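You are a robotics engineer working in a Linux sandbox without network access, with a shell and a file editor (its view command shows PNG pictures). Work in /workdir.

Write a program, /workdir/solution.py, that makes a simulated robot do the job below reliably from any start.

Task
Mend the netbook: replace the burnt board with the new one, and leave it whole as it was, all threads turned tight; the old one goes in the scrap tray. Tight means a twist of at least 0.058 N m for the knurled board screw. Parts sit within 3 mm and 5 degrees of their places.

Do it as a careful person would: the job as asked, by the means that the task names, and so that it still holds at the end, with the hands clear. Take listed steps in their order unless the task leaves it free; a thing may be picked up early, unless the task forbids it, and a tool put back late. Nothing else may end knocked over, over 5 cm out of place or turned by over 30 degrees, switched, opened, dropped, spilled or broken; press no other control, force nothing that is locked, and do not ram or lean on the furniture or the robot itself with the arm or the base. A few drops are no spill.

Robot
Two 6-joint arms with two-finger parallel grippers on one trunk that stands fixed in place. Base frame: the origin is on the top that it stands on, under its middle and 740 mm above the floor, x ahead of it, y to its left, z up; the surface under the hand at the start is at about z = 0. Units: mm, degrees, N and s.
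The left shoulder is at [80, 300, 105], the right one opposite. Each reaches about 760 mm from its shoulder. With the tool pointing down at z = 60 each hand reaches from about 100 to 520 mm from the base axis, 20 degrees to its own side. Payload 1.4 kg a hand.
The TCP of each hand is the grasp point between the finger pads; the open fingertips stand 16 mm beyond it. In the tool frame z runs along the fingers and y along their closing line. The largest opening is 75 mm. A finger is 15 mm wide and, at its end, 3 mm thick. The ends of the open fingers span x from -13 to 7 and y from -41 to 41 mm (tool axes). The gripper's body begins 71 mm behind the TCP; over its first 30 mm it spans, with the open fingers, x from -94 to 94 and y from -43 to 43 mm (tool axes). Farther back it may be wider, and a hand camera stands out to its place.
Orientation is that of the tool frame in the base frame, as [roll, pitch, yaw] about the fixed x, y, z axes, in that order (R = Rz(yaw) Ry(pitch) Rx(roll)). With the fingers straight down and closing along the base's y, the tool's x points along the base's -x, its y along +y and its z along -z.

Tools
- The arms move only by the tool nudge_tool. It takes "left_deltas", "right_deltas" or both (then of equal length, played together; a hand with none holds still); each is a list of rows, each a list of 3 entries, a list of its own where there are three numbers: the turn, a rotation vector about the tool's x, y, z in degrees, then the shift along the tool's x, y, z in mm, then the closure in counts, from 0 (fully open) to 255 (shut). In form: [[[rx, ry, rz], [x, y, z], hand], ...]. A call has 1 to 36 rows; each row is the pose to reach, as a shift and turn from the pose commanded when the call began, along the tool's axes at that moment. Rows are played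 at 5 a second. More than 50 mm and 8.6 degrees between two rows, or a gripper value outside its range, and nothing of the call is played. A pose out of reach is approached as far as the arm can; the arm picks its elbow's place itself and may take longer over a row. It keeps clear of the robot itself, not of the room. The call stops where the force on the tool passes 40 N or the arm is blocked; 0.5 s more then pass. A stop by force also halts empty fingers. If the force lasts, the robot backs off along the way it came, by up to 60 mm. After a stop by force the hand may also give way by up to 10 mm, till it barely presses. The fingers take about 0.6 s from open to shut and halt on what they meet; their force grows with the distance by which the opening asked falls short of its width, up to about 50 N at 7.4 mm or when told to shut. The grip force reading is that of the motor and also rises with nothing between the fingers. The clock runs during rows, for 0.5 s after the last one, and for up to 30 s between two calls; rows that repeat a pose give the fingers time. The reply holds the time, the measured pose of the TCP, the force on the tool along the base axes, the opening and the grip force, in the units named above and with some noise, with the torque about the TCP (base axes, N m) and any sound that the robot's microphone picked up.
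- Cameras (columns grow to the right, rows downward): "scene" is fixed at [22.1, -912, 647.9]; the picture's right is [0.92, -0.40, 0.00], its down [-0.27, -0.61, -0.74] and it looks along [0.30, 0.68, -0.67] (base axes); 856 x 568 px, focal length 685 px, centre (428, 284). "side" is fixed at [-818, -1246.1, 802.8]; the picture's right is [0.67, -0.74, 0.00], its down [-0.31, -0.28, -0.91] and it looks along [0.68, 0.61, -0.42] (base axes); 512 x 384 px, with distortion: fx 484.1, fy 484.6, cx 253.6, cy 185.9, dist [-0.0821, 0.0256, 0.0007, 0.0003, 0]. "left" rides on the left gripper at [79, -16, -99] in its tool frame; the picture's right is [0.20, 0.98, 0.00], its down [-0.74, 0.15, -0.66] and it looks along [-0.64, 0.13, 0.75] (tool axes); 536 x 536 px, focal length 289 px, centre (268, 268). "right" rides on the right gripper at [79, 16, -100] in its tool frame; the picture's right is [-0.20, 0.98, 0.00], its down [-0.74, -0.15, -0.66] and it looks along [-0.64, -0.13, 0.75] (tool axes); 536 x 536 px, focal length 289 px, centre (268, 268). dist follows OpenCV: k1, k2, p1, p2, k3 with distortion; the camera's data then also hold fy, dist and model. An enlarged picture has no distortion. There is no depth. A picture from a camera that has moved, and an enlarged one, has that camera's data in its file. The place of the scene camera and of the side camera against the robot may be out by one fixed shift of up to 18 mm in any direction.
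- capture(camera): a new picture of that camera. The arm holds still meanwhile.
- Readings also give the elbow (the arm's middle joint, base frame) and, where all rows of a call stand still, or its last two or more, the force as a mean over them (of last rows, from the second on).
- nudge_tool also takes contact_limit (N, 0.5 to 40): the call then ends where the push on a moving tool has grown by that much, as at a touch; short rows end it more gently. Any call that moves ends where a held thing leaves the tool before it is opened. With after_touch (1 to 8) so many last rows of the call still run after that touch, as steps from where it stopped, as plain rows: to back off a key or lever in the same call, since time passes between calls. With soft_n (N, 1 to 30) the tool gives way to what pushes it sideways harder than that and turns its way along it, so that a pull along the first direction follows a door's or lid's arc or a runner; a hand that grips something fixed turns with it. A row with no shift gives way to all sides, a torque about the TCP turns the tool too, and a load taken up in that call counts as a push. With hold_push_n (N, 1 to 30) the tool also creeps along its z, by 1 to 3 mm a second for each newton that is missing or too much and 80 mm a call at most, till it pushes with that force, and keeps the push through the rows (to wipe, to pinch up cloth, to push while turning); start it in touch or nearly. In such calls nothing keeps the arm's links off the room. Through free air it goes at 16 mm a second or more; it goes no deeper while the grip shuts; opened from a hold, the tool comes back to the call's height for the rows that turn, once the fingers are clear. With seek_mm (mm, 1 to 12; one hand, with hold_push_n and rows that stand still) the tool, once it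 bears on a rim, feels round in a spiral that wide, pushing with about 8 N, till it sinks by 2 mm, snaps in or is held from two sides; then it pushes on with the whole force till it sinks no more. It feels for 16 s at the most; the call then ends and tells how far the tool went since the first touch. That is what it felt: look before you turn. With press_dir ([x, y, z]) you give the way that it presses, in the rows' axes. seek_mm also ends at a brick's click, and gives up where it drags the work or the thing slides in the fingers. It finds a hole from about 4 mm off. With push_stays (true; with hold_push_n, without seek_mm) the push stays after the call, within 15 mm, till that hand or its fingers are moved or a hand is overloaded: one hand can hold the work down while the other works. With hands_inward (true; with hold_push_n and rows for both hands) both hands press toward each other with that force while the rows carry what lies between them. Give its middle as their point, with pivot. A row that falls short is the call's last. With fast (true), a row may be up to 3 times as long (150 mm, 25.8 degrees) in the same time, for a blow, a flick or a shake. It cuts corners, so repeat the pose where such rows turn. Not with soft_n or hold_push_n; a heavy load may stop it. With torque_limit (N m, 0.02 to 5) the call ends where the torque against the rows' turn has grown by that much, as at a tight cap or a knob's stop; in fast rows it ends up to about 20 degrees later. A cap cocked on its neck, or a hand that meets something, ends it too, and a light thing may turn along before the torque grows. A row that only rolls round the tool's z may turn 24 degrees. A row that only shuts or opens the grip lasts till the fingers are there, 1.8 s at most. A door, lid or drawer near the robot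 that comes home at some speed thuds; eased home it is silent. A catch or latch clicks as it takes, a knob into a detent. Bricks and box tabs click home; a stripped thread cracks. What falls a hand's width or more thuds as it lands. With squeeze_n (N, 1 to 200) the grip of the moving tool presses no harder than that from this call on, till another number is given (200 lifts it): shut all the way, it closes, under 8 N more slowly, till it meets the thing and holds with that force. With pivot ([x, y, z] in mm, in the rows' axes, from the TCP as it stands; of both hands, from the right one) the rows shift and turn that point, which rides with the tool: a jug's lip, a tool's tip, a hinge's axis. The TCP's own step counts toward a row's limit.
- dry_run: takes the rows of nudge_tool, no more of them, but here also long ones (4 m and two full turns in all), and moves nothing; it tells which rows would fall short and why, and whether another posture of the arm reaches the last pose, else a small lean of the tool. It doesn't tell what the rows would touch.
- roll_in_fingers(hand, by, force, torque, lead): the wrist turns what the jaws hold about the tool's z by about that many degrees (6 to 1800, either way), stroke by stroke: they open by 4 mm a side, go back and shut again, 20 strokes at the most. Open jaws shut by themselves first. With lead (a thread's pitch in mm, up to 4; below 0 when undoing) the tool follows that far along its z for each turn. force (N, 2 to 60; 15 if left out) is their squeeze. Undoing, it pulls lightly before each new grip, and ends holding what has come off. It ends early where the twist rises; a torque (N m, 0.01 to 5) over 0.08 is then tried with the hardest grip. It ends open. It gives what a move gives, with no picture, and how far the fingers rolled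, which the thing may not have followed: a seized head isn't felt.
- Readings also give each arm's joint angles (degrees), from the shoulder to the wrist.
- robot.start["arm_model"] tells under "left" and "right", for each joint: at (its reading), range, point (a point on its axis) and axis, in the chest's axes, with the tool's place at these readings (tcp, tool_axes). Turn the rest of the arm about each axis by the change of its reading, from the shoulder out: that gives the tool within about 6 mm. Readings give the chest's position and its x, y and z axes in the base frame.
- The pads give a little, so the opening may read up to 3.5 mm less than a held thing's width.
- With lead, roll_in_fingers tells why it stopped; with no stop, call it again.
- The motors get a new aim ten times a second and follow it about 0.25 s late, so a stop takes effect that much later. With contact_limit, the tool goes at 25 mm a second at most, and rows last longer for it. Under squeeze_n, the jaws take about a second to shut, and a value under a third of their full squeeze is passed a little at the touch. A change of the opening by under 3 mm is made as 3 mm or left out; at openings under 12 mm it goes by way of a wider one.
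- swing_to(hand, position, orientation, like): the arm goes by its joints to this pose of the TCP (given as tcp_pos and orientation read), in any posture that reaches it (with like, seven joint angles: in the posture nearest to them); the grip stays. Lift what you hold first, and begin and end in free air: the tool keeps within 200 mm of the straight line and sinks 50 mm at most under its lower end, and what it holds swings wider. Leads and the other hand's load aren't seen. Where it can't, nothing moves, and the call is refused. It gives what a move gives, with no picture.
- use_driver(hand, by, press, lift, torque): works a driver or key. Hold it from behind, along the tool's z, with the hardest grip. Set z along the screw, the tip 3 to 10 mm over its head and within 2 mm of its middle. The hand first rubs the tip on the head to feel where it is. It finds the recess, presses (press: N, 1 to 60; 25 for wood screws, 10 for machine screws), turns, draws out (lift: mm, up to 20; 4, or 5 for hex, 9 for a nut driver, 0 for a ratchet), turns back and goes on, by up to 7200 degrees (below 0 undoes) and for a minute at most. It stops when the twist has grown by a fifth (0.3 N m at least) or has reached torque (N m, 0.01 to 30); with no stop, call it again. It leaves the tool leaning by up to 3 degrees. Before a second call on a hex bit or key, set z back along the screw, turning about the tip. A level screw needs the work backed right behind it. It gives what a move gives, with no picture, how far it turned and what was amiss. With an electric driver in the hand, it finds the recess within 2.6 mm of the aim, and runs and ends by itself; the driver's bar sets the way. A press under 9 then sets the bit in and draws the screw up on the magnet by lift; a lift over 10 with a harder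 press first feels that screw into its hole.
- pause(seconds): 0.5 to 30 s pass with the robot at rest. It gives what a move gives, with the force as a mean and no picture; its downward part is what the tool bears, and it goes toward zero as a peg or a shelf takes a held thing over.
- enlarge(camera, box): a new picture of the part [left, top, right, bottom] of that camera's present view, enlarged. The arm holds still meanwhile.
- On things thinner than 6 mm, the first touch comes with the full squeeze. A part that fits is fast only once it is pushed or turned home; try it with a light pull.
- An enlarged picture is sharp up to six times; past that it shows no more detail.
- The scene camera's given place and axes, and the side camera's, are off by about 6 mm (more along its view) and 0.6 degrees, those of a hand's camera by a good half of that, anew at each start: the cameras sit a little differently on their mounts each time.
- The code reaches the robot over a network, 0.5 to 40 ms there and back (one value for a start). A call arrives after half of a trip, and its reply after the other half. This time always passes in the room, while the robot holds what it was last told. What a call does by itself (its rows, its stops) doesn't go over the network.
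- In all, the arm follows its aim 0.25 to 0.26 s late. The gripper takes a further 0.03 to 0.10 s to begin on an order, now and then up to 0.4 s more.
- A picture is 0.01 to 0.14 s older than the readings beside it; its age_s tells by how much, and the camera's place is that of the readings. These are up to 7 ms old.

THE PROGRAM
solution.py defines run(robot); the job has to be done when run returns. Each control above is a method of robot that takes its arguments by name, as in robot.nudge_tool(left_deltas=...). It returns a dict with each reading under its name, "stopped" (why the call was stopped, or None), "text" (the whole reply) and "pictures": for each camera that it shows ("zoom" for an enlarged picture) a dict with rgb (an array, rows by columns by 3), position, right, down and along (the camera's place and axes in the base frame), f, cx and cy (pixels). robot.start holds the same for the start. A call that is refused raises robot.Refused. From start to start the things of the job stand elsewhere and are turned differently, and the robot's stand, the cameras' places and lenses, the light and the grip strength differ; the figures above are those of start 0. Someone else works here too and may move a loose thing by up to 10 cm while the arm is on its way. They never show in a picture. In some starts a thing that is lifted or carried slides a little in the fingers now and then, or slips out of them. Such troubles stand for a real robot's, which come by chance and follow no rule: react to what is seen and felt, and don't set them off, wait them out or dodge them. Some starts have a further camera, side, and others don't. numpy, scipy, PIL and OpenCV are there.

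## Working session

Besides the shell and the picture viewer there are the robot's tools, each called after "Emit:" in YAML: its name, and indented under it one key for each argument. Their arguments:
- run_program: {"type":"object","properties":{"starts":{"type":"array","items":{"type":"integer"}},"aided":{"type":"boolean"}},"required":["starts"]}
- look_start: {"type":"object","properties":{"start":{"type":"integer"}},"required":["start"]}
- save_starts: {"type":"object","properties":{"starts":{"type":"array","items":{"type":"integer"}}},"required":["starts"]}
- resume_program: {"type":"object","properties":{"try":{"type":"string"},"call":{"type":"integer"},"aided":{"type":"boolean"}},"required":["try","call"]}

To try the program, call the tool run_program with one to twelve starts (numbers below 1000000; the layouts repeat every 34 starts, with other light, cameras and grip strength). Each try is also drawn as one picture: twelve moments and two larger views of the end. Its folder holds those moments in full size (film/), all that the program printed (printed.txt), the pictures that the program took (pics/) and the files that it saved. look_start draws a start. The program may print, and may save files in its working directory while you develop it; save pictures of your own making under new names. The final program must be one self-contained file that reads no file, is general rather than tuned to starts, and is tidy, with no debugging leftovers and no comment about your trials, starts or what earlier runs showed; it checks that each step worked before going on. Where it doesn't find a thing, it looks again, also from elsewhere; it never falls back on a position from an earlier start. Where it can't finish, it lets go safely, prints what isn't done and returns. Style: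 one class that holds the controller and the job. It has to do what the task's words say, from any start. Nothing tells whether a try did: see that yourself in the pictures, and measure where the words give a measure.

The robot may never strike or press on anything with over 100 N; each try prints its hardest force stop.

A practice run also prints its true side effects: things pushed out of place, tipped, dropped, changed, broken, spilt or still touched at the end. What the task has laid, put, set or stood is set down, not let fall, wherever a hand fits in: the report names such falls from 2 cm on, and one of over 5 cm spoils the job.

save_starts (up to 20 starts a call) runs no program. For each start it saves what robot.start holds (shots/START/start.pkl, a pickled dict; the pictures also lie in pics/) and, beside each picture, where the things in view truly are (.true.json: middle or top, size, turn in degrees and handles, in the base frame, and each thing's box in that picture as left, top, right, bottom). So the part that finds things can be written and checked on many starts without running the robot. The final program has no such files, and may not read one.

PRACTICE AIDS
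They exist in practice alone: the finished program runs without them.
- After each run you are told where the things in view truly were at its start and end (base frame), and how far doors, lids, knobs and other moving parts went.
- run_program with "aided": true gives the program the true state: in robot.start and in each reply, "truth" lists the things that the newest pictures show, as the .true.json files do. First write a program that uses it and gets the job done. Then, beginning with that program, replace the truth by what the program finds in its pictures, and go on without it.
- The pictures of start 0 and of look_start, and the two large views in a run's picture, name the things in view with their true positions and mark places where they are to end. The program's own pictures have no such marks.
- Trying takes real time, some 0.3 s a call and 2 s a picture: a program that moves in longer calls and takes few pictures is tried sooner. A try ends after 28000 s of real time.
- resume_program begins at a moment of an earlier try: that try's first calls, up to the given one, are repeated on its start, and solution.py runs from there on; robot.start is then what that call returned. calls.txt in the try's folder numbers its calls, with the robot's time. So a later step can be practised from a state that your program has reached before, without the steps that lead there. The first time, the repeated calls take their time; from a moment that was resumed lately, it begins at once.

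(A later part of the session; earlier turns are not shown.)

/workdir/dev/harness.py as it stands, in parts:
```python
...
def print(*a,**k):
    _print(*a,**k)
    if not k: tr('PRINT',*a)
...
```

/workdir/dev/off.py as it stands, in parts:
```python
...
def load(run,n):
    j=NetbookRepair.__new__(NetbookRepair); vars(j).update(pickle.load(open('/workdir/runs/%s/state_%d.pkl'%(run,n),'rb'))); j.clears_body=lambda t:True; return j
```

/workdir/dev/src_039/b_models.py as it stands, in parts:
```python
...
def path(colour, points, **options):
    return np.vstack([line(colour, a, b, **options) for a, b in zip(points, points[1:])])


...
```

Emit:
run_program:
  starts: [326,327,328,329,330,331,332,333,334,335,336,337]

```text
start 326: the program ran to its end; ended at 1199 s after 1158 calls; force stops 0; side effects: none; picture: runs/039_start326/film.png
truly, at the start (base frame, mm): new board middle [348.0, 27.0, 18.0], turned 149.0 degrees; knurled board screw middle [403.0, -167.0, 19.0], turned -90.0 degrees; knurled board screw middle [336.0, -167.0, 19.0], turned -90.0 degrees; knurled board screw middle [336.0, -272.0, 19.0], turned -90.0 degrees; netbook cooler middle [382.0, -303.0, 20.0], turned -90.0 degrees; netbook battery middle [289.0, -257.0, 18.0], turned -90.0 degrees; burnt board middle [366.0, -219.0, 21.0], turned -90.0 degrees; scrap top [366.0, -546.0, 4.0], turned -87.0 degrees; red power plug middle [292.0, 223.0, 6.0], turned 180.0 degrees; yellow network plug middle [327.0, 167.0, 7.0], turned 180.0 degrees; netbook leaflet middle [594.0, -229.0, 133.0], turned -92.0 degrees; wiring chart middle [603.0, 375.0, 133.0], turned -90.0 degrees; green data plug middle [257.0, 163.0, 5.0], turned 180.0 degrees; scrap tray middle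 [366.0, -546.0, 13.0], turned -87.0 degrees; foam pad middle [384.0, -14.0, 5.0], turned -89.0 degrees
truly, at the end (base frame, mm): new board middle [367.0, -220.0, 21.0], turned -90.0 degrees; knurled board screw middle [403.0, -167.0, 19.0], turned -175.0 degrees; knurled board screw middle [336.0, -168.0, 19.0], turned -171.0 degrees; knurled board screw middle [336.0, -271.0, 19.0], turned -173.0 degrees; netbook cooler middle [382.0, -303.0, 20.0], turned -90.0 degrees; netbook battery middle [289.0, -257.0, 18.0], turned -90.0 degrees; burnt board middle [368.0, -546.0, 10.0], turned -87.0 degrees; scrap top [366.0, -546.0, 4.0], turned -87.0 degrees; red power plug middle [292.0, 223.0, 6.0], turned 180.0 degrees; yellow network plug middle [327.0, 167.0, 7.0], turned 180.0 degrees; wiring chart middle [603.0, 375.0, 133.0], turned -90.0 degrees; green data plug middle [257.0, 163.0, 5.0], turned 180.0 degrees; foam pad middle [384.0, -14.0, 5.0], turned -89.0 degrees; netbook leaflet middle [594.0, -229.0, 133.0], turned -92.0 degrees; scrap tray middle [366.0, -546.0, 13.0], turned -87.0 degrees
Trouble in storing the third screw: the hand does not come to rest at its aim.
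The netbook is mended.

start 327: the program ran to its end; ended at 1108 s after 1008 calls; force stops 0; side effects: none; picture: runs/039_start327/film.png
truly, at the start (base frame, mm): new board middle [506.0, -15.0, 16.0], turned -24.0 degrees; knurled board screw middle [403.0, -217.0, 19.0], turned -90.0 degrees; knurled board screw middle [336.0, -217.0, 19.0], turned -90.0 degrees; knurled board screw middle [336.0, -322.0, 19.0], turned -90.0 degrees; netbook cooler middle [382.0, -353.0, 20.0], turned -90.0 degrees; netbook battery middle [289.0, -307.0, 18.0], turned -90.0 degrees; burnt board middle [366.0, -269.0, 21.0], turned -90.0 degrees; scrap top [337.0, -583.0, 4.0], turned -89.0 degrees; netbook leaflet middle [583.0, -380.0, 133.0], turned -90.0 degrees; wiring chart middle [603.0, 325.0, 133.0], turned -90.0 degrees; red power plug middle [292.0, 173.0, 6.0], turned 180.0 degrees; black power plug middle [222.0, 168.0, 6.0], turned 180.0 degrees; green data plug middle [257.0, 113.0, 5.0], turned 180.0 degrees; foam pad middle [447.0, -54.0, 5.0], turned -103.0 degrees; blue data plug middle [187.0, 123.0, 5.0], turned 180.0 degrees; scrap tray middle [337.0, -583.0, 13.0], turned -89.0 degrees
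truly, at the end (base frame, mm): new board middle [366.0, -269.0, 21.0], turned -90.0 degrees; knurled board screw middle [403.0, -217.0, 19.0], turned -165.0 degrees; knurled board screw middle [336.0, -218.0, 19.0], turned -173.0 degrees; knurled board screw middle [336.0, -321.0, 19.0], turned -168.0 degrees; netbook cooler middle [382.0, -353.0, 20.0], turned -90.0 degrees; netbook battery middle [289.0, -308.0, 18.0], turned -90.0 degrees; burnt board middle [336.0, -583.0, 10.0], turned -89.0 degrees; scrap top [337.0, -583.0, 4.0], turned -89.0 degrees; wiring chart middle [603.0, 325.0, 133.0], turned -90.0 degrees; yellow network plug middle [327.0, 117.0, 7.0], turned 180.0 degrees; black power plug middle [222.0, 168.0, 6.0], turned 180.0 degrees; netbook leaflet middle [583.0, -380.0, 133.0], turned -90.0 degrees; scrap tray middle [337.0, -583.0, 13.0], turned -89.0 degrees; blue data plug middle [187.0, 123.0, 5.0], turned 180.0 degrees; foam pad middle [447.0, -54.0, 5.0], turned -103.0 degrees
The netbook is mended.

start 328: the program ran to its end; ended at 1152 s after 1062 calls; force stops 0; side effects: none; picture: runs/039_start328/film.png
truly, at the start (base frame, mm): new board middle [370.0, -127.0, 17.0], turned 61.0 degrees; knurled board screw middle [403.0, -267.0, 19.0], turned -90.0 degrees; knurled board screw middle [336.0, -267.0, 19.0], turned -90.0 degrees; knurled board screw middle [336.0, -372.0, 19.0], turned -90.0 degrees; netbook cooler middle [382.0, -403.0, 20.0], turned -90.0 degrees; netbook battery middle [289.0, -357.0, 18.0], turned -90.0 degrees; burnt board middle [366.0, -319.0, 21.0], turned -90.0 degrees; scrap top [385.0, -619.0, 4.0], turned -103.0 degrees; netbook leaflet middle [594.0, -294.0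, 133.0], turned -93.0 degrees; wiring chart middle [603.0, 275.0, 133.0], turned -90.0 degrees; foam pad middle [394.0, -115.0, 5.0], turned -92.0 degrees; red power plug middle [292.0, 123.0, 6.0], turned 180.0 degrees; black power plug middle [222.0, 118.0, 6.0], turned 180.0 degrees; green data plug middle [257.0, 63.0, 5.0], turned 180.0 degrees; blue data plug middle [187.0, 73.0, 5.0], turned 180.0 degrees; scrap tray middle [385.0, -619.0, 13.0], turned -103.0 degrees
truly, at the end (base frame, mm): new board middle [366.0, -320.0, 21.0], turned -90.0 degrees; knurled board screw middle [403.0, -267.0, 19.0], turned 178.0 degrees; knurled board screw middle [336.0, -267.0, 19.0], turned -168.0 degrees; knurled board screw middle [336.0, -372.0, 19.0], turned -180.0 degrees; netbook cooler middle [382.0, -403.0, 20.0], turned -90.0 degrees; netbook battery middle [288.0, -357.0, 18.0], turned -90.0 degrees; burnt board middle [385.0, -620.0, 10.0], turned -102.0 degrees; scrap top [385.0, -619.0, 4.0], turned -103.0 degrees; wiring chart middle [603.0, 275.0, 133.0], turned -90.0 degrees; red power plug middle [292.0, 123.0, 6.0], turned 180.0 degrees; black power plug middle [222.0, 118.0, 6.0], turned 180.0 degrees; foam pad middle [394.0, -115.0, 5.0], turned -92.0 degrees; green data plug middle [257.0, 63.0, 5.0], turned 180.0 degrees; scrap tray middle [385.0, -619.0, 13.0], turned -103.0 degrees; netbook leaflet middle [594.0, -294.0, 133.0], turned -93.0 degrees; blue data plug middle [187.0, 73.0, 5.0], turned 180.0 degrees
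Trouble in fitting the cooler: the cooler slipped out of the fingers.
The netbook is mended.

start 329: the program ran to its end; ended at 1145 s after 1071 calls; force stops 0; side effects: none; picture: runs/039_start329/film.png
truly, at the start (base frame, mm): new board middle [129.0, -112.0, 6.0], turned -114.0 degrees; knurled board screw middle [353.0, -217.0, 19.0], turned -90.0 degrees; knurled board screw middle [286.0, -217.0, 19.0], turned -90.0 degrees; knurled board screw middle [286.0, -322.0, 19.0], turned -90.0 degrees; netbook cooler middle [332.0, -353.0, 20.0], turned -90.0 degrees; netbook battery middle [239.0, -307.0, 18.0], turned -90.0 degrees; burnt board middle [316.0, -269.0, 21.0], turned -90.0 degrees; scrap top [333.0, -573.0, 4.0], turned -84.0 degrees; netbook leaflet middle [548.0, -315.0, 133.0], turned -88.0 degrees; wiring chart middle [553.0, 325.0, 133.0], turned -90.0 degrees; red power plug middle [242.0, 173.0, 6.0], turned 180.0 degrees; yellow network plug middle [277.0, 117.0, 7.0], turned 180.0 degrees; foam pad middle [337.0, -55.0, 5.0], turned -90.0 degrees; black power plug middle [172.0, 168.0, 6.0], turned 180.0 degrees; green data plug middle [207.0, 113.0, 5.0], turned 180.0 degrees; scrap tray middle [333.0, -573.0, 13.0], turned -84.0 degrees
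truly, at the end (base frame, mm): new board middle [315.0, -270.0, 21.0], turned -90.0 degrees; knurled board screw middle [353.0, -217.0, 19.0], turned 177.0 degrees; knurled board screw middle [286.0, -218.0, 19.0], turned -173.0 degrees; knurled board screw middle [286.0, -321.0, 19.0], turned 180.0 degrees; netbook cooler middle [332.0, -353.0, 20.0], turned -90.0 degrees; netbook battery middle [238.0, -308.0, 18.0], turned -90.0 degrees; burnt board middle [336.0, -573.0, 10.0], turned -84.0 degrees; scrap top [333.0, -573.0, 4.0], turned -84.0 degrees; wiring chart middle [553.0, 325.0, 133.0], turned -90.0 degrees; netbook leaflet middle [548.0, -315.0, 133.0], turned -88.0 degrees; red power plug middle [242.0, 173.0, 6.0], turned 180.0 degrees; yellow network plug middle [277.0, 117.0, 7.0], turned 180.0 degrees; foam pad middle [337.0, -55.0, 5.0], turned -90.0 degrees; black power plug middle [172.0, 168.0, 6.0], turned 180.0 degrees; scrap tray middle [333.0, -573.0, 13.0], turned -84.0 degrees; green data plug middle [207.0, 113.0, 5.0], turned 180.0 degrees
Trouble in fitting the cooler: the cooler slipped out of the fingers.
The netbook is mended.

start 330: the program ran to its end; ended at 1111 s after 1029 calls; force stops 0; side effects: none; picture: runs/039_start330/film.png
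truly, at the start (base frame, mm): new board middle [454.0, 24.0, 16.0], turned 161.0 degrees; knurled board screw middle [403.0, -167.0, 19.0], turned -90.0 degrees; knurled board screw middle [336.0, -167.0, 19.0], turned -90.0 degrees; knurled board screw middle [336.0, -272.0, 19.0], turned -90.0 degrees; netbook cooler middle [382.0, -303.0, 20.0], turned -90.0 degrees; netbook battery middle [289.0, -257.0, 18.0], turned -90.0 degrees; burnt board middle [366.0, -219.0, 21.0], turned -90.0 degrees; scrap top [372.0, -514.0, 4.0], turned -95.0 degrees; red power plug middle [292.0, 223.0, 6.0], turned 180.0 degrees; yellow network plug middle [327.0, 167.0, 7.0], turned 180.0 degrees; netbook leaflet middle [593.0, -293.0, 133.0], turned -88.0 degrees; wiring chart middle [603.0, 375.0, 133.0], turned -90.0 degrees; black power plug middle [222.0, 218.0, 6.0], turned 180.0 degrees; green data plug middle [257.0, 163.0, 5.0], turned 180.0 degrees; scrap tray middle [372.0, -514.0, 13.0], turned -95.0 degrees; blue data plug middle [187.0, 173.0, 5.0], turned 180.0 degrees
truly, at the end (base frame, mm): new board middle [366.0, -219.0, 21.0], turned -90.0 degrees; knurled board screw middle [403.0, -167.0, 19.0], turned -177.0 degrees; knurled board screw middle [336.0, -167.0, 19.0], turned -176.0 degrees; knurled board screw middle [336.0, -272.0, 19.0], turned -174.0 degrees; netbook cooler middle [382.0, -303.0, 20.0], turned -90.0 degrees; netbook battery middle [288.0, -257.0, 18.0], turned -90.0 degrees; burnt board middle [374.0, -513.0, 10.0], turned -95.0 degrees; scrap top [372.0, -514.0, 4.0], turned -95.0 degrees; yellow network plug middle [327.0, 167.0, 7.0], turned 180.0 degrees; wiring chart middle [603.0, 375.0, 133.0], turned -90.0 degrees;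 black power plug middle [222.0, 218.0, 6.0], turned 180.0 degrees; green data plug middle [257.0, 163.0, 5.0], turned 180.0 degrees; netbook leaflet middle [593.0, -293.0, 133.0], turned -88.0 degrees; blue data plug middle [187.0, 173.0, 5.0], turned 180.0 degrees; foam pad middle [393.0, -22.0, 5.0], turned -106.0 degrees; scrap tray middle [372.0, -514.0, 13.0], turned -95.0 degrees
The netbook is mended.

start 331: the program ran to its end; ended at 1103 s after 1003 calls; force stops 0; side effects: none; picture: runs/039_start331/film.png
truly, at the start (base frame, mm): new board middle [418.0, 4.0, 16.0], turned -10.0 degrees; knurled board screw middle [403.0, -167.0, 19.0], turned -90.0 degrees; knurled board screw middle [336.0, -167.0, 19.0], turned -90.0 degrees; knurled board screw middle [336.0, -272.0, 19.0], turned -90.0 degrees; netbook cooler middle [382.0, -303.0, 20.0], turned -90.0 degrees; netbook battery middle [289.0, -257.0, 18.0], turned -90.0 degrees; burnt board middle [366.0, -219.0, 21.0], turned -90.0 degrees; scrap top [374.0, -514.0, 4.0], turned -97.0 degrees; yellow network plug middle [327.0, 167.0, 7.0], turned 180.0 degrees; netbook leaflet middle [603.0, -275.0, 133.0], turned -89.0 degrees; wiring chart middle [603.0, 375.0, 133.0], turned -90.0 degrees; green data plug middle [257.0, 163.0, 5.0], turned 180.0 degrees; scrap tray middle [374.0, -514.0, 13.0], turned -97.0 degrees; foam pad middle [388.0, 24.0, 5.0], turned -80.0 degrees
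truly, at the end (base frame, mm): new board middle [366.0, -219.0, 21.0], turned -90.0 degrees; knurled board screw middle [403.0, -167.0, 19.0], turned 175.0 degrees; knurled board screw middle [336.0, -167.0, 19.0], turned -169.0 degrees; knurled board screw middle [336.0, -272.0, 19.0], turned -166.0 degrees; netbook cooler middle [382.0, -303.0, 20.0], turned -90.0 degrees; netbook battery middle [288.0, -257.0, 18.0], turned -90.0 degrees; burnt board middle [376.0, -516.0, 10.0], turned 83.0 degrees; scrap top [374.0, -514.0, 4.0], turned -97.0 degrees; yellow network plug middle [327.0, 167.0, 7.0], turned 180.0 degrees; wiring chart middle [603.0, 375.0, 133.0], turned -90.0 degrees; green data plug middle [257.0, 163.0, 5.0], turned 180.0 degrees; scrap tray middle [374.0, -514.0, 13.0], turned -97.0 degrees; foam pad middle [388.0, 24.0, 5.0], turned -80.0 degrees; netbook leaflet middle [603.0, -275.0, 133.0], turned -89.0 degrees
The netbook is mended.

start 332: the program ran to its end; ended at 1158 s after 1093 calls; force stops 0; side effects: none; picture: runs/039_start332/film.png
truly, at the start (base frame, mm): new board middle [547.0, 39.0, 6.0], turned 101.0 degrees; knurled board screw middle [403.0, -167.0, 19.0], turned -90.0 degrees; knurled board screw middle [336.0, -167.0, 19.0], turned -90.0 degrees; knurled board screw middle [336.0, -272.0, 19.0], turned -90.0 degrees; netbook cooler middle [382.0, -303.0, 20.0], turned -90.0 degrees; netbook battery middle [289.0, -257.0, 18.0], turned -90.0 degrees; burnt board middle [366.0, -219.0, 21.0], turned -90.0 degrees; scrap top [373.0, -525.0, 4.0], turned -84.0 degrees; red power plug middle [292.0, 223.0, 6.0], turned 180.0 degrees; netbook leaflet middle [593.0, -322.0, 133.0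], turned -91.0 degrees; yellow network plug middle [327.0, 167.0, 7.0], turned 180.0 degrees; wiring chart middle [603.0, 375.0, 133.0], turned -90.0 degrees; black power plug middle [222.0, 218.0, 6.0], turned 180.0 degrees; green data plug middle [257.0, 163.0, 5.0], turned 180.0 degrees; scrap tray middle [373.0, -525.0, 13.0], turned -84.0 degrees; blue data plug middle [187.0, 173.0, 5.0], turned 180.0 degrees
truly, at the end (base frame, mm): new board middle [366.0, -219.0, 21.0], turned -89.0 degrees; knurled board screw middle [336.0, -167.0, 19.0], turned -170.0 degrees; knurled board screw middle [336.0, -272.0, 19.0], turned -171.0 degrees; netbook cooler middle [382.0, -303.0, 20.0], turned -90.0 degrees; netbook battery middle [288.0, -258.0, 18.0], turned -90.0 degrees; burnt board middle [373.0, -526.0, 10.0], turned -84.0 degrees; scrap top [373.0, -525.0, 4.0], turned -84.0 degrees; yellow network plug middle [327.0, 167.0, 7.0], turned 180.0 degrees; wiring chart middle [603.0, 375.0, 133.0], turned -90.0 degrees; green data plug middle [257.0, 163.0, 5.0], turned 180.0 degrees; blue data plug middle [187.0, 173.0, 5.0], turned 180.0 degrees; netbook leaflet middle [593.0, -322.0, 133.0], turned -91.0 degrees; scrap tray middle [373.0, -525.0, 13.0], turned -84.0 degrees; foam pad middle [387.0, -5.0, 5.0], turned -90.0 degrees
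The netbook is mended.

start 333: the program ran to its end; ended at 1176 s after 1121 calls; force stops 0; side effects: none; picture: runs/039_start333/film.png
truly, at the start (base frame, mm): new board middle [488.0, -28.0, 15.0], turned 15.0 degrees; knurled board screw middle [403.0, -217.0, 19.0], turned -90.0 degrees; knurled board screw middle [336.0, -217.0, 19.0], turned -90.0 degrees; knurled board screw middle [336.0, -322.0, 19.0], turned -90.0 degrees; netbook cooler middle [382.0, -353.0, 20.0], turned -90.0 degrees; netbook battery middle [289.0, -307.0, 18.0], turned -90.0 degrees; burnt board middle [366.0, -269.0, 21.0], turned -90.0 degrees; scrap top [408.0, -558.0, 4.0], turned -86.0 degrees; wiring chart middle [603.0, 325.0, 133.0], turned -90.0 degrees; netbook leaflet middle [606.0, -364.0, 133.0], turned -89.0 degrees; yellow network plug middle [327.0, 117.0, 7.0], turned 180.0 degrees; foam pad middle [407.0, -60.0, 5.0], turned -108.0 degrees; scrap tray middle [408.0, -558.0, 13.0], turned -86.0 degrees; blue data plug middle [187.0, 123.0, 5.0], turned 180.0 degrees
truly, at the end (base frame, mm): new board middle [366.0, -269.0, 21.0], turned -90.0 degrees; knurled board screw middle [403.0, -217.0, 19.0], turned 178.0 degrees; knurled board screw middle [336.0, -218.0, 19.0], turned -174.0 degrees; knurled board screw middle [336.0, -321.0, 19.0], turned -171.0 degrees; netbook cooler middle [382.0, -353.0, 20.0], turned -90.0 degrees; netbook battery middle [289.0, -307.0, 18.0], turned -90.0 degrees; burnt board middle [410.0, -557.0, 10.0], turned -85.0 degrees; scrap top [408.0, -558.0, 4.0], turned -86.0 degrees; wiring chart middle [603.0, 325.0, 133.0], turned -90.0 degrees; red power plug middle [292.0, 173.0, 6.0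], turned 180.0 degrees; yellow network plug middle [327.0, 117.0, 7.0], turned 180.0 degrees; green data plug middle [257.0, 113.0, 5.0], turned 180.0 degrees; blue data plug middle [187.0, 123.0, 5.0], turned 180.0 degrees; scrap tray middle [408.0, -558.0, 13.0], turned -86.0 degrees; foam pad middle [407.0, -60.0, 5.0], turned -108.0 degrees; netbook leaflet middle [606.0, -364.0, 133.0], turned -89.0 degrees
The netbook is mended.

start 334: the program ran to its end; ended at 1172 s after 1076 calls; force stops 0; side effects: none; picture: runs/039_start334/film.png
truly, at the start (base frame, mm): new board middle [355.0, 35.0, 17.0], turned 84.0 degrees; knurled board screw middle [403.0, -167.0, 19.0], turned -90.0 degrees; knurled board screw middle [336.0, -167.0, 19.0], turned -90.0 degrees; knurled board screw middle [336.0, -272.0, 19.0], turned -90.0 degrees; netbook cooler middle [382.0, -303.0, 20.0], turned -90.0 degrees; netbook battery middle [289.0, -257.0, 18.0], turned -90.0 degrees; burnt board middle [366.0, -219.0, 21.0], turned -90.0 degrees; scrap top [384.0, -529.0, 4.0], turned -87.0 degrees; red power plug middle [292.0, 223.0, 6.0], turned 180.0 degrees; yellow network plug middle [327.0, 167.0, 7.0], turned 180.0 degrees; netbook leaflet middle [588.0, -234.0, 133.0], turned -91.0 degrees; wiring chart middle [603.0, 375.0, 133.0], turned -90.0 degrees; black power plug middle [222.0, 218.0, 6.0], turned 180.0 degrees; green data plug middle [257.0, 163.0, 5.0], turned 180.0 degrees; scrap tray middle [384.0, -529.0, 13.0], turned -87.0 degrees; blue data plug middle [187.0, 173.0, 5.0], turned 180.0 degrees
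truly, at the end (base frame, mm): new board middle [366.0, -220.0, 21.0], turned -90.0 degrees; knurled board screw middle [403.0, -167.0, 19.0], turned 164.0 degrees; knurled board screw middle [336.0, -167.0, 19.0], turned 177.0 degrees; knurled board screw middle [336.0, -271.0, 19.0], turned 175.0 degrees; netbook cooler middle [382.0, -303.0, 20.0], turned -90.0 degrees; netbook battery middle [289.0, -258.0, 18.0], turned -90.0 degrees; burnt board middle [385.0, -530.0, 10.0], turned -87.0 degrees; scrap top [384.0, -529.0, 4.0], turned -87.0 degrees; red power plug middle [292.0, 223.0, 6.0], turned 180.0 degrees; yellow network plug middle [327.0, 167.0, 7.0], turned 180.0 degrees; wiring chart middle [603.0, 375.0, 133.0], turned -90.0 degrees; black power plug middle [222.0, 218.0, 6.0], turned 180.0 degrees; green data plug middle [257.0, 163.0, 5.0], turned 180.0 degrees; blue data plug middle [187.0, 173.0, 5.0], turned 180.0 degrees; netbook leaflet middle [588.0, -234.0, 133.0], turned -91.0 degrees; scrap tray middle [384.0, -529.0, 13.0], turned -87.0 degrees
The netbook is mended.

start 335: the program ran to its end; ended at 1150 s after 1058 calls; force stops 0; side effects: none; picture: runs/039_start335/film.png
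truly, at the start (base frame, mm): new board middle [341.0, 20.0, 18.0], turned 44.0 degrees; knurled board screw middle [403.0, -167.0, 19.0], turned -90.0 degrees; knurled board screw middle [336.0, -167.0, 19.0], turned -90.0 degrees; knurled board screw middle [336.0, -272.0, 19.0], turned -90.0 degrees; netbook cooler middle [382.0, -303.0, 20.0], turned -90.0 degrees; netbook battery middle [289.0, -257.0, 18.0], turned -90.0 degrees; burnt board middle [366.0, -219.0, 21.0], turned -90.0 degrees; scrap top [511.0, -484.0, 4.0], turned -96.0 degrees; red power plug middle [292.0, 223.0, 6.0], turned 180.0 degrees; yellow network plug middle [327.0, 167.0, 7.0], turned 180.0 degrees; netbook leaflet middle [564.0, -156.0, 133.0], turned -92.0 degrees; wiring chart middle [603.0, 375.0, 133.0], turned -90.0 degrees; black power plug middle [222.0, 218.0, 6.0], turned 180.0 degrees; green data plug middle [257.0, 163.0, 5.0], turned 180.0 degrees; scrap tray middle [511.0, -484.0, 13.0], turned -96.0 degrees; blue data plug middle [187.0, 173.0, 5.0], turned 180.0 degrees
truly, at the end (base frame, mm): new board middle [366.0, -219.0, 21.0], turned -90.0 degrees; knurled board screw middle [403.0, -167.0, 19.0], turned -172.0 degrees; knurled board screw middle [336.0, -168.0, 19.0], turned -165.0 degrees; knurled board screw middle [336.0, -271.0, 19.0], turned -167.0 degrees; netbook cooler middle [382.0, -303.0, 20.0], turned -90.0 degrees; netbook battery middle [288.0, -258.0, 18.0], turned -90.0 degrees; burnt board middle [512.0, -484.0, 10.0], turned 84.0 degrees; scrap top [511.0, -484.0, 4.0], turned -96.0 degrees; red power plug middle [292.0, 223.0, 6.0], turned 180.0 degrees; yellow network plug middle [327.0, 167.0, 7.0], turned 180.0 degrees; wiring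 chart middle [603.0, 375.0, 133.0], turned -90.0 degrees; black power plug middle [222.0, 218.0, 6.0], turned 180.0 degrees; green data plug middle [257.0, 163.0, 5.0], turned 180.0 degrees; blue data plug middle [187.0, 173.0, 5.0], turned 180.0 degrees; netbook leaflet middle [564.0, -156.0, 133.0], turned -92.0 degrees; foam pad middle [388.0, -22.0, 5.0], turned -87.0 degrees
The netbook is mended.

start 336: the program ran to its end; ended at 1173 s after 1111 calls; force stops 0; side effects: none; picture: runs/039_start336/film.png
truly, at the start (base frame, mm): new board middle [335.0, 31.0, 18.0], turned -144.0 degrees; knurled board screw middle [403.0, -167.0, 19.0], turned -90.0 degrees; knurled board screw middle [336.0, -167.0, 19.0], turned -90.0 degrees; knurled board screw middle [336.0, -272.0, 19.0], turned -90.0 degrees; netbook cooler middle [382.0, -303.0, 20.0], turned -90.0 degrees; netbook battery middle [289.0, -257.0, 18.0], turned -90.0 degrees; burnt board middle [366.0, -219.0, 21.0], turned -90.0 degrees; scrap top [374.0, -542.0, 4.0], turned -95.0 degrees; red power plug middle [292.0, 223.0, 6.0], turned 180.0 degrees; yellow network plug middle [327.0, 167.0, 7.0], turned 180.0 degrees; netbook leaflet middle [578.0, -211.0, 133.0], turned -91.0 degrees; wiring chart middle [603.0, 375.0, 133.0], turned -90.0 degrees; black power plug middle [222.0, 218.0, 6.0], turned 180.0 degrees; green data plug middle [257.0, 163.0, 5.0], turned 180.0 degrees; scrap tray middle [374.0, -542.0, 13.0], turned -95.0 degrees; blue data plug middle [187.0, 173.0, 5.0], turned 180.0 degrees
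truly, at the end (base frame, mm): new board middle [366.0, -220.0, 21.0], turned -91.0 degrees; knurled board screw middle [403.0, -167.0, 19.0], turned 175.0 degrees; knurled board screw middle [336.0, -167.0, 19.0], turned -174.0 degrees; knurled board screw middle [336.0, -271.0, 19.0], turned 177.0 degrees; netbook cooler middle [382.0, -303.0, 20.0], turned -90.0 degrees; netbook battery middle [288.0, -258.0, 18.0], turned -90.0 degrees; burnt board middle [373.0, -543.0, 10.0], turned -95.0 degrees; scrap top [374.0, -542.0, 4.0], turned -95.0 degrees; red power plug middle [292.0, 223.0, 6.0], turned 180.0 degrees; wiring chart middle [603.0, 375.0, 133.0], turned -90.0 degrees; black power plug middle [222.0, 218.0, 6.0], turned 180.0 degrees; green data plug middle [257.0, 163.0, 5.0], turned 180.0 degrees; blue data plug middle [187.0, 173.0, 5.0], turned 180.0 degrees; netbook leaflet middle [578.0, -211.0, 133.0], turned -91.0 degrees; foam pad middle [387.0, 5.0, 5.0], turned -84.0 degrees; scrap tray middle [374.0, -542.0, 13.0], turned -95.0 degrees
The netbook is mended.

start 337: the program ran to its end; ended at 1173 s after 1092 calls; force stops 0; side effects: none; picture: runs/039_start337/film.png
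truly, at the start (base frame, mm): new board middle [543.0, 37.0, 6.0], turned 146.0 degrees; knurled board screw middle [403.0, -167.0, 19.0], turned -90.0 degrees; knurled board screw middle [336.0, -167.0, 19.0], turned -90.0 degrees; knurled board screw middle [336.0, -272.0, 19.0], turned -90.0 degrees; netbook cooler middle [382.0, -303.0, 20.0], turned -90.0 degrees; netbook battery middle [289.0, -257.0, 18.0], turned -90.0 degrees; burnt board middle [366.0, -219.0, 21.0], turned -90.0 degrees; scrap top [368.0, -518.0, 4.0], turned -100.0 degrees; red power plug middle [292.0, 223.0, 6.0], turned 180.0 degrees; netbook leaflet middle [589.0, -268.0, 133.0], turned -91.0 degrees; yellow network plug middle [327.0, 167.0, 7.0], turned 180.0 degrees; wiring chart middle [603.0, 375.0, 133.0], turned -90.0 degrees; black power plug middle [222.0, 218.0, 6.0], turned 180.0 degrees; green data plug middle [257.0, 163.0, 5.0], turned 180.0 degrees; scrap tray middle [368.0, -518.0, 13.0], turned -100.0 degrees; blue data plug middle [187.0, 173.0, 5.0], turned 180.0 degrees
truly, at the end (base frame, mm): new board middle [366.0, -220.0, 21.0], turned -90.0 degrees; knurled board screw middle [403.0, -168.0, 19.0], turned -179.0 degrees; knurled board screw middle [336.0, -167.0, 19.0], turned -169.0 degrees; knurled board screw middle [336.0, -271.0, 19.0], turned -178.0 degrees; netbook cooler middle [382.0, -303.0, 20.0], turned -90.0 degrees; netbook battery middle [288.0, -258.0, 18.0], turned -90.0 degrees; burnt board middle [366.0, -519.0, 10.0], turned 80.0 degrees; scrap top [368.0, -518.0, 4.0], turned -100.0 degrees; red power plug middle [292.0, 223.0, 6.0], turned 180.0 degrees; yellow network plug middle [327.0, 167.0, 7.0], turned 180.0 degrees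; wiring chart middle [603.0, 375.0, 133.0], turned -90.0 degrees; black power plug middle [222.0, 218.0, 6.0], turned 180.0 degrees; green data plug middle [257.0, 163.0, 5.0], turned 180.0 degrees; blue data plug middle [187.0, 173.0, 5.0], turned 180.0 degrees; netbook leaflet middle [589.0, -268.0, 133.0], turned -91.0 degrees; scrap tray middle [368.0, -518.0, 13.0], turned -100.0 degrees
Trouble in fitting the battery: the battery did not go home.
The netbook is mended.
```

View /workdir/runs/039_start332/film.png

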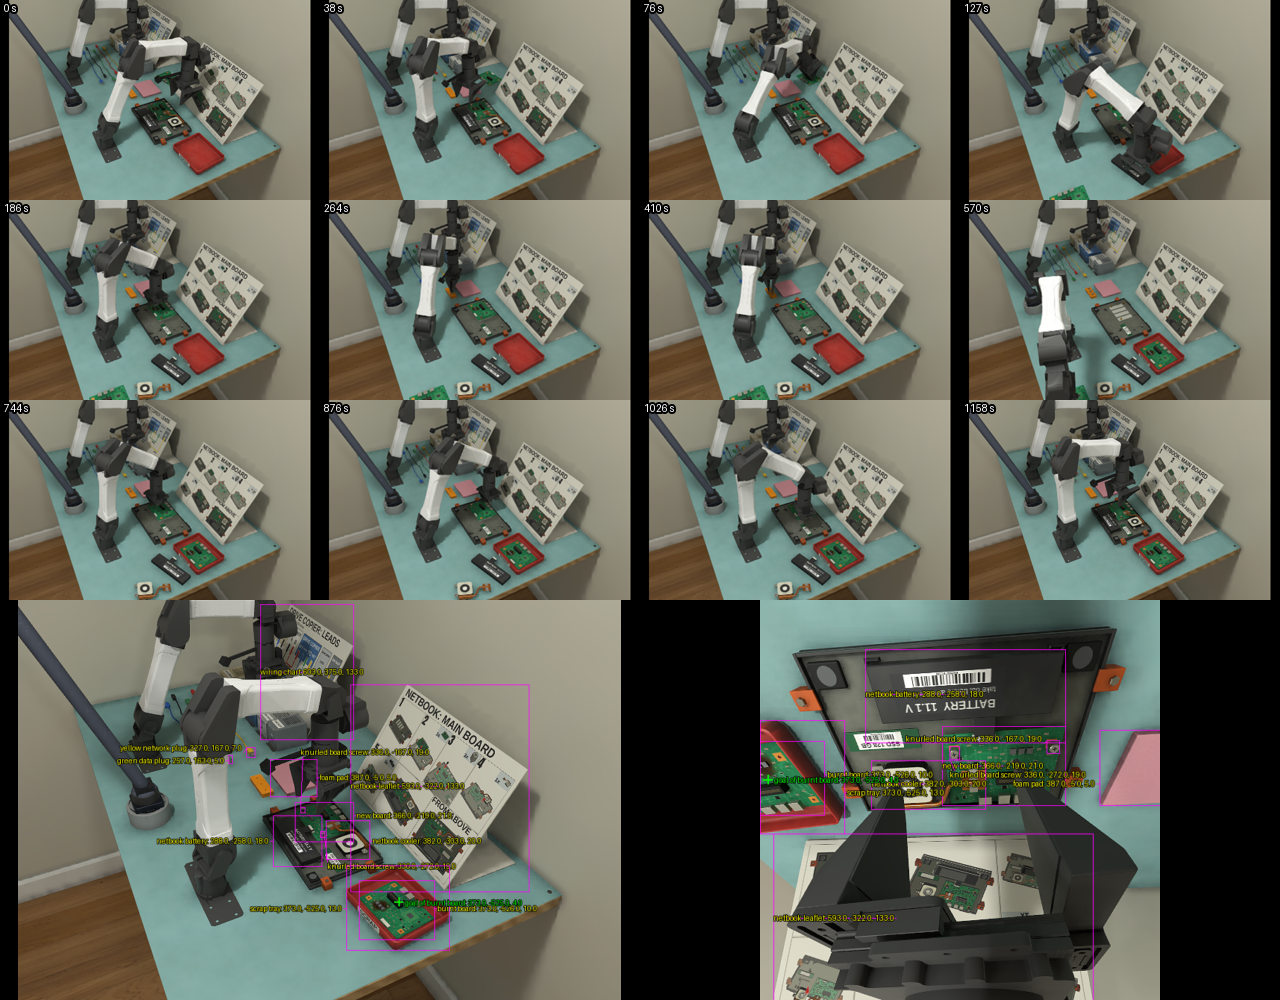

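```bash
cd /workdir; cp solution.py dev/final_039.py; ls runs/039_start332 runs/039_start332/film; ls runs/039_start332/pics | tail -4; cat runs/039_start328/printed.txt; cat dev/leaf.py; df -h /workdir | tail -1
```

```text
runs/039_start332:
calls.txt
film
film.png
pics
printed.txt
solution.py

runs/039_start332/film:
00_0s.png
01_38s.png
02_76s.png
03_127s.png
04_186s.png
05_264s.png
06_410s.png
07_570s.png
08_744s.png
09_876s.png
10_1026s.png
11_1158s.png
995_right.json
995_right.png
996_zoom.json
996_zoom.png
Trouble in fitting the cooler: the cooler slipped out of the fingers.
The netbook is mended.
import sys,glob,re
for d in sorted(glob.glob('/workdir/runs/%s_*'%sys.argv[1])):
    s=int(d.split('start')[1]); t=open(d+'/printed.txt').read().strip().split('\n')
    print(s,'L%d'%(s%34),' | '.join(x.replace('Trouble in ','')[:90] for x in t))
/dev/vda        252G   30G   52G  37% /
```

```bash
cd /workdir && python3 - <<'E'
import glob,cv2,numpy as np,os
ims=[]
for s in range(326,338):
    f=max(glob.glob('runs/039_start%d/pics/*_right.png'%s),key=lambda p:int(os.path.basename(p).split('_')[0])); 
    im=cv2.imread(f)[0:330,60:480]; cv2.putText(im,'%d %s'%(s,os.path.basename(f)),(5,20),0,.6,(0,255,255),2); ims.append(im)
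cv2.imwrite('/tmp/a.png',np.vstack([np.hstack(ims[i:i+4]) for i in (0,4,8)]))
E
```

```text
(no output)
```

View /tmp/a.png

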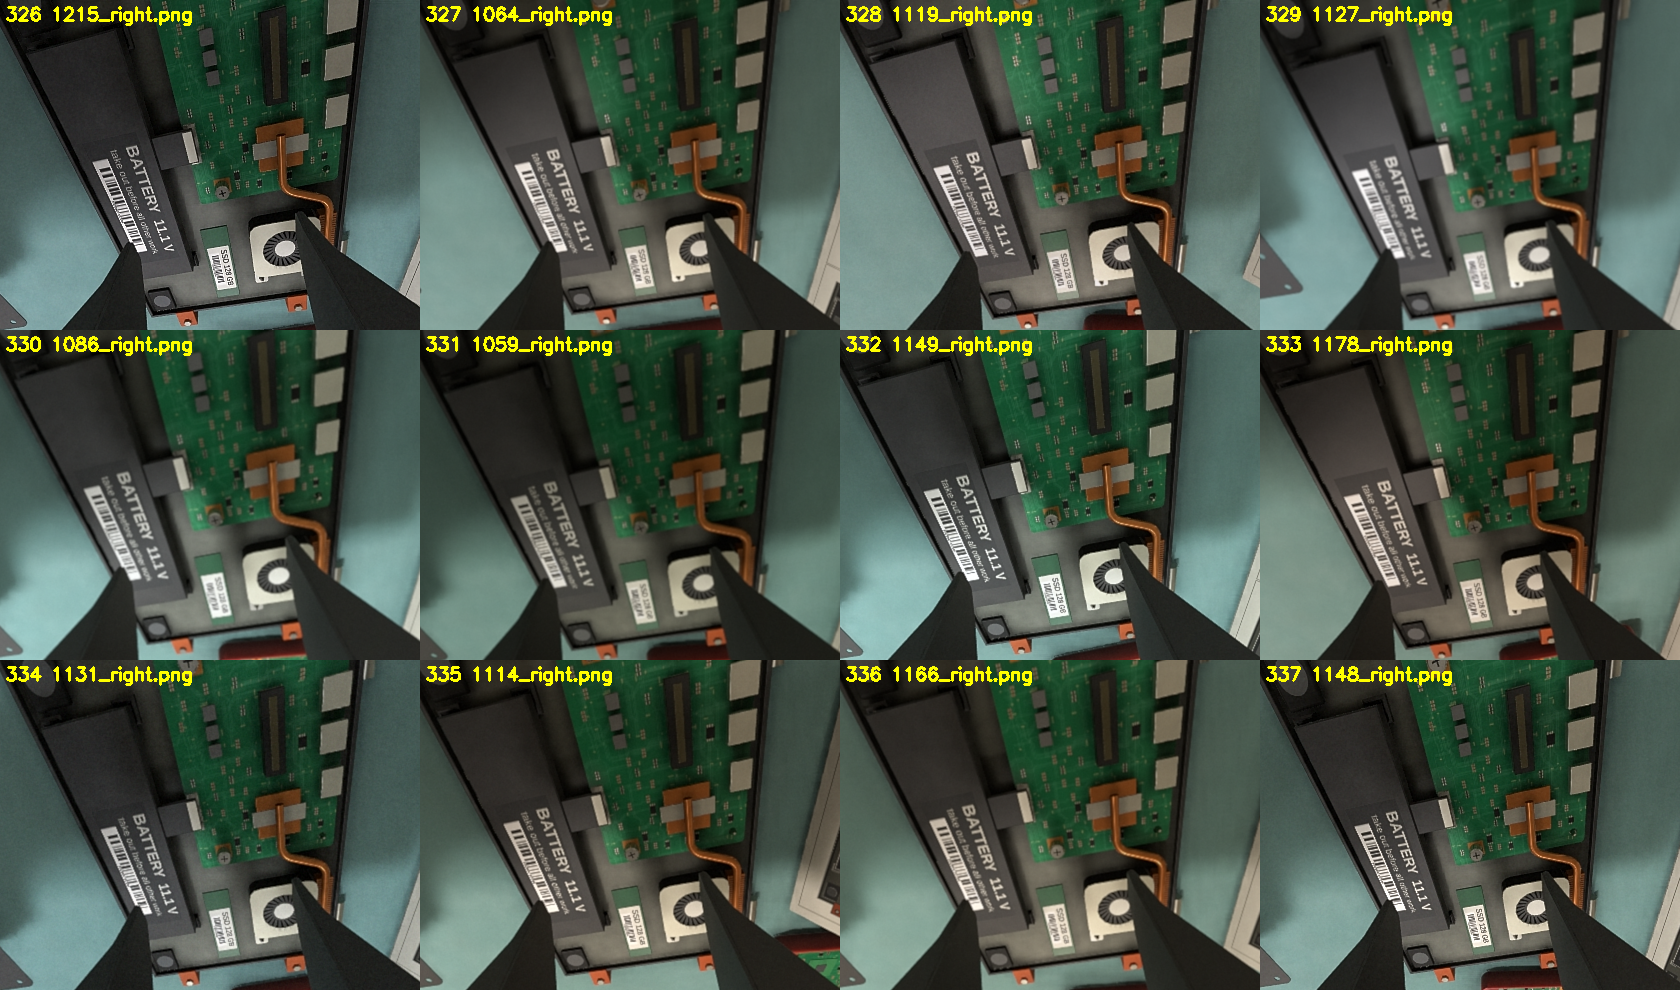

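```bash
cd /workdir && python3 - <<'E'
import glob,cv2,numpy as np,os
fs=sorted(glob.glob('runs/039_start332/pics/*_right.png'),key=lambda p:int(os.path.basename(p).split('_')[0]))
ims=[]
for f in [fs[i] for i in (-4,-15,-18)]:
    im=cv2.imread(f); cv2.putText(im,os.path.basename(f),(5,520),0,.6,(0,255,255),2); ims.append(im)
cv2.imwrite('/tmp/a.png',np.hstack(ims))
E
```

```text
(no output)
```

View /tmp/a.png

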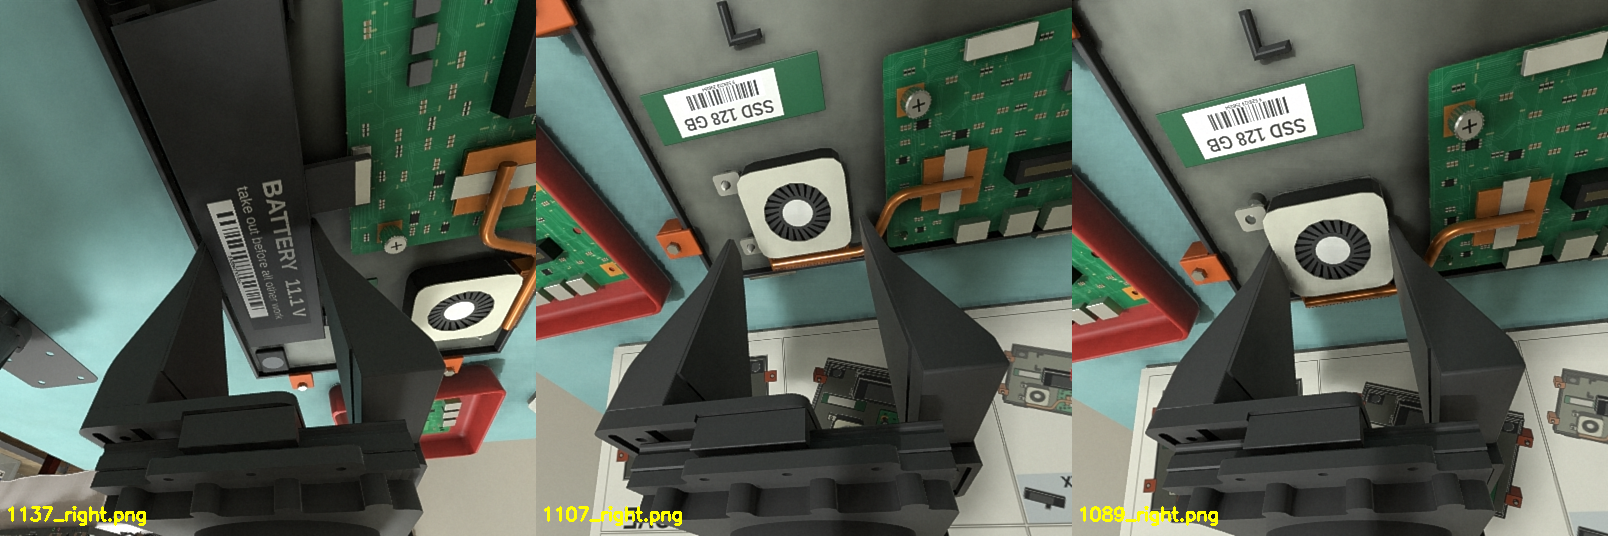

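```bash
cd /workdir && python3 - <<'E'
import glob,cv2,numpy as np,os,json
fs=sorted(glob.glob('runs/039_start332/pics/*.png'),key=lambda p:int(os.path.basename(p).split('_')[0]))
ims=[];kinds=[]
for f in fs[::-1]:
    j=json.load(open(f[:-3]+'json'))
    if not ims and not kinds: print(list(j)); kinds.append(0)
    d=np.array([403,-167,25.])-j['position']; z=d@j['along']; u=j['cx']+j['f']*(d@j['right'])/z; v=j['cy']+j['f']*(d@j['down'])/z
    k=f.split('_')[-1]
    if z>0 and 30<u<500 and 30<v<(230 if 'right' in k else 500) and kinds.count(k)<(2 if 'right' in k else 1):
        kinds.append(k); im=cv2.resize(cv2.imread(f),(536,536)); cv2.putText(im,os.path.basename(f),(5,520),0,.6,(0,255,255),2); ims.append(im)
    if len(ims)==3: break
cv2.imwrite('/tmp/a.png',np.hstack(ims))
E
```

```text
['position', 'right', 'down', 'along', 'f', 'cx', 'cy', 'age_s']
```

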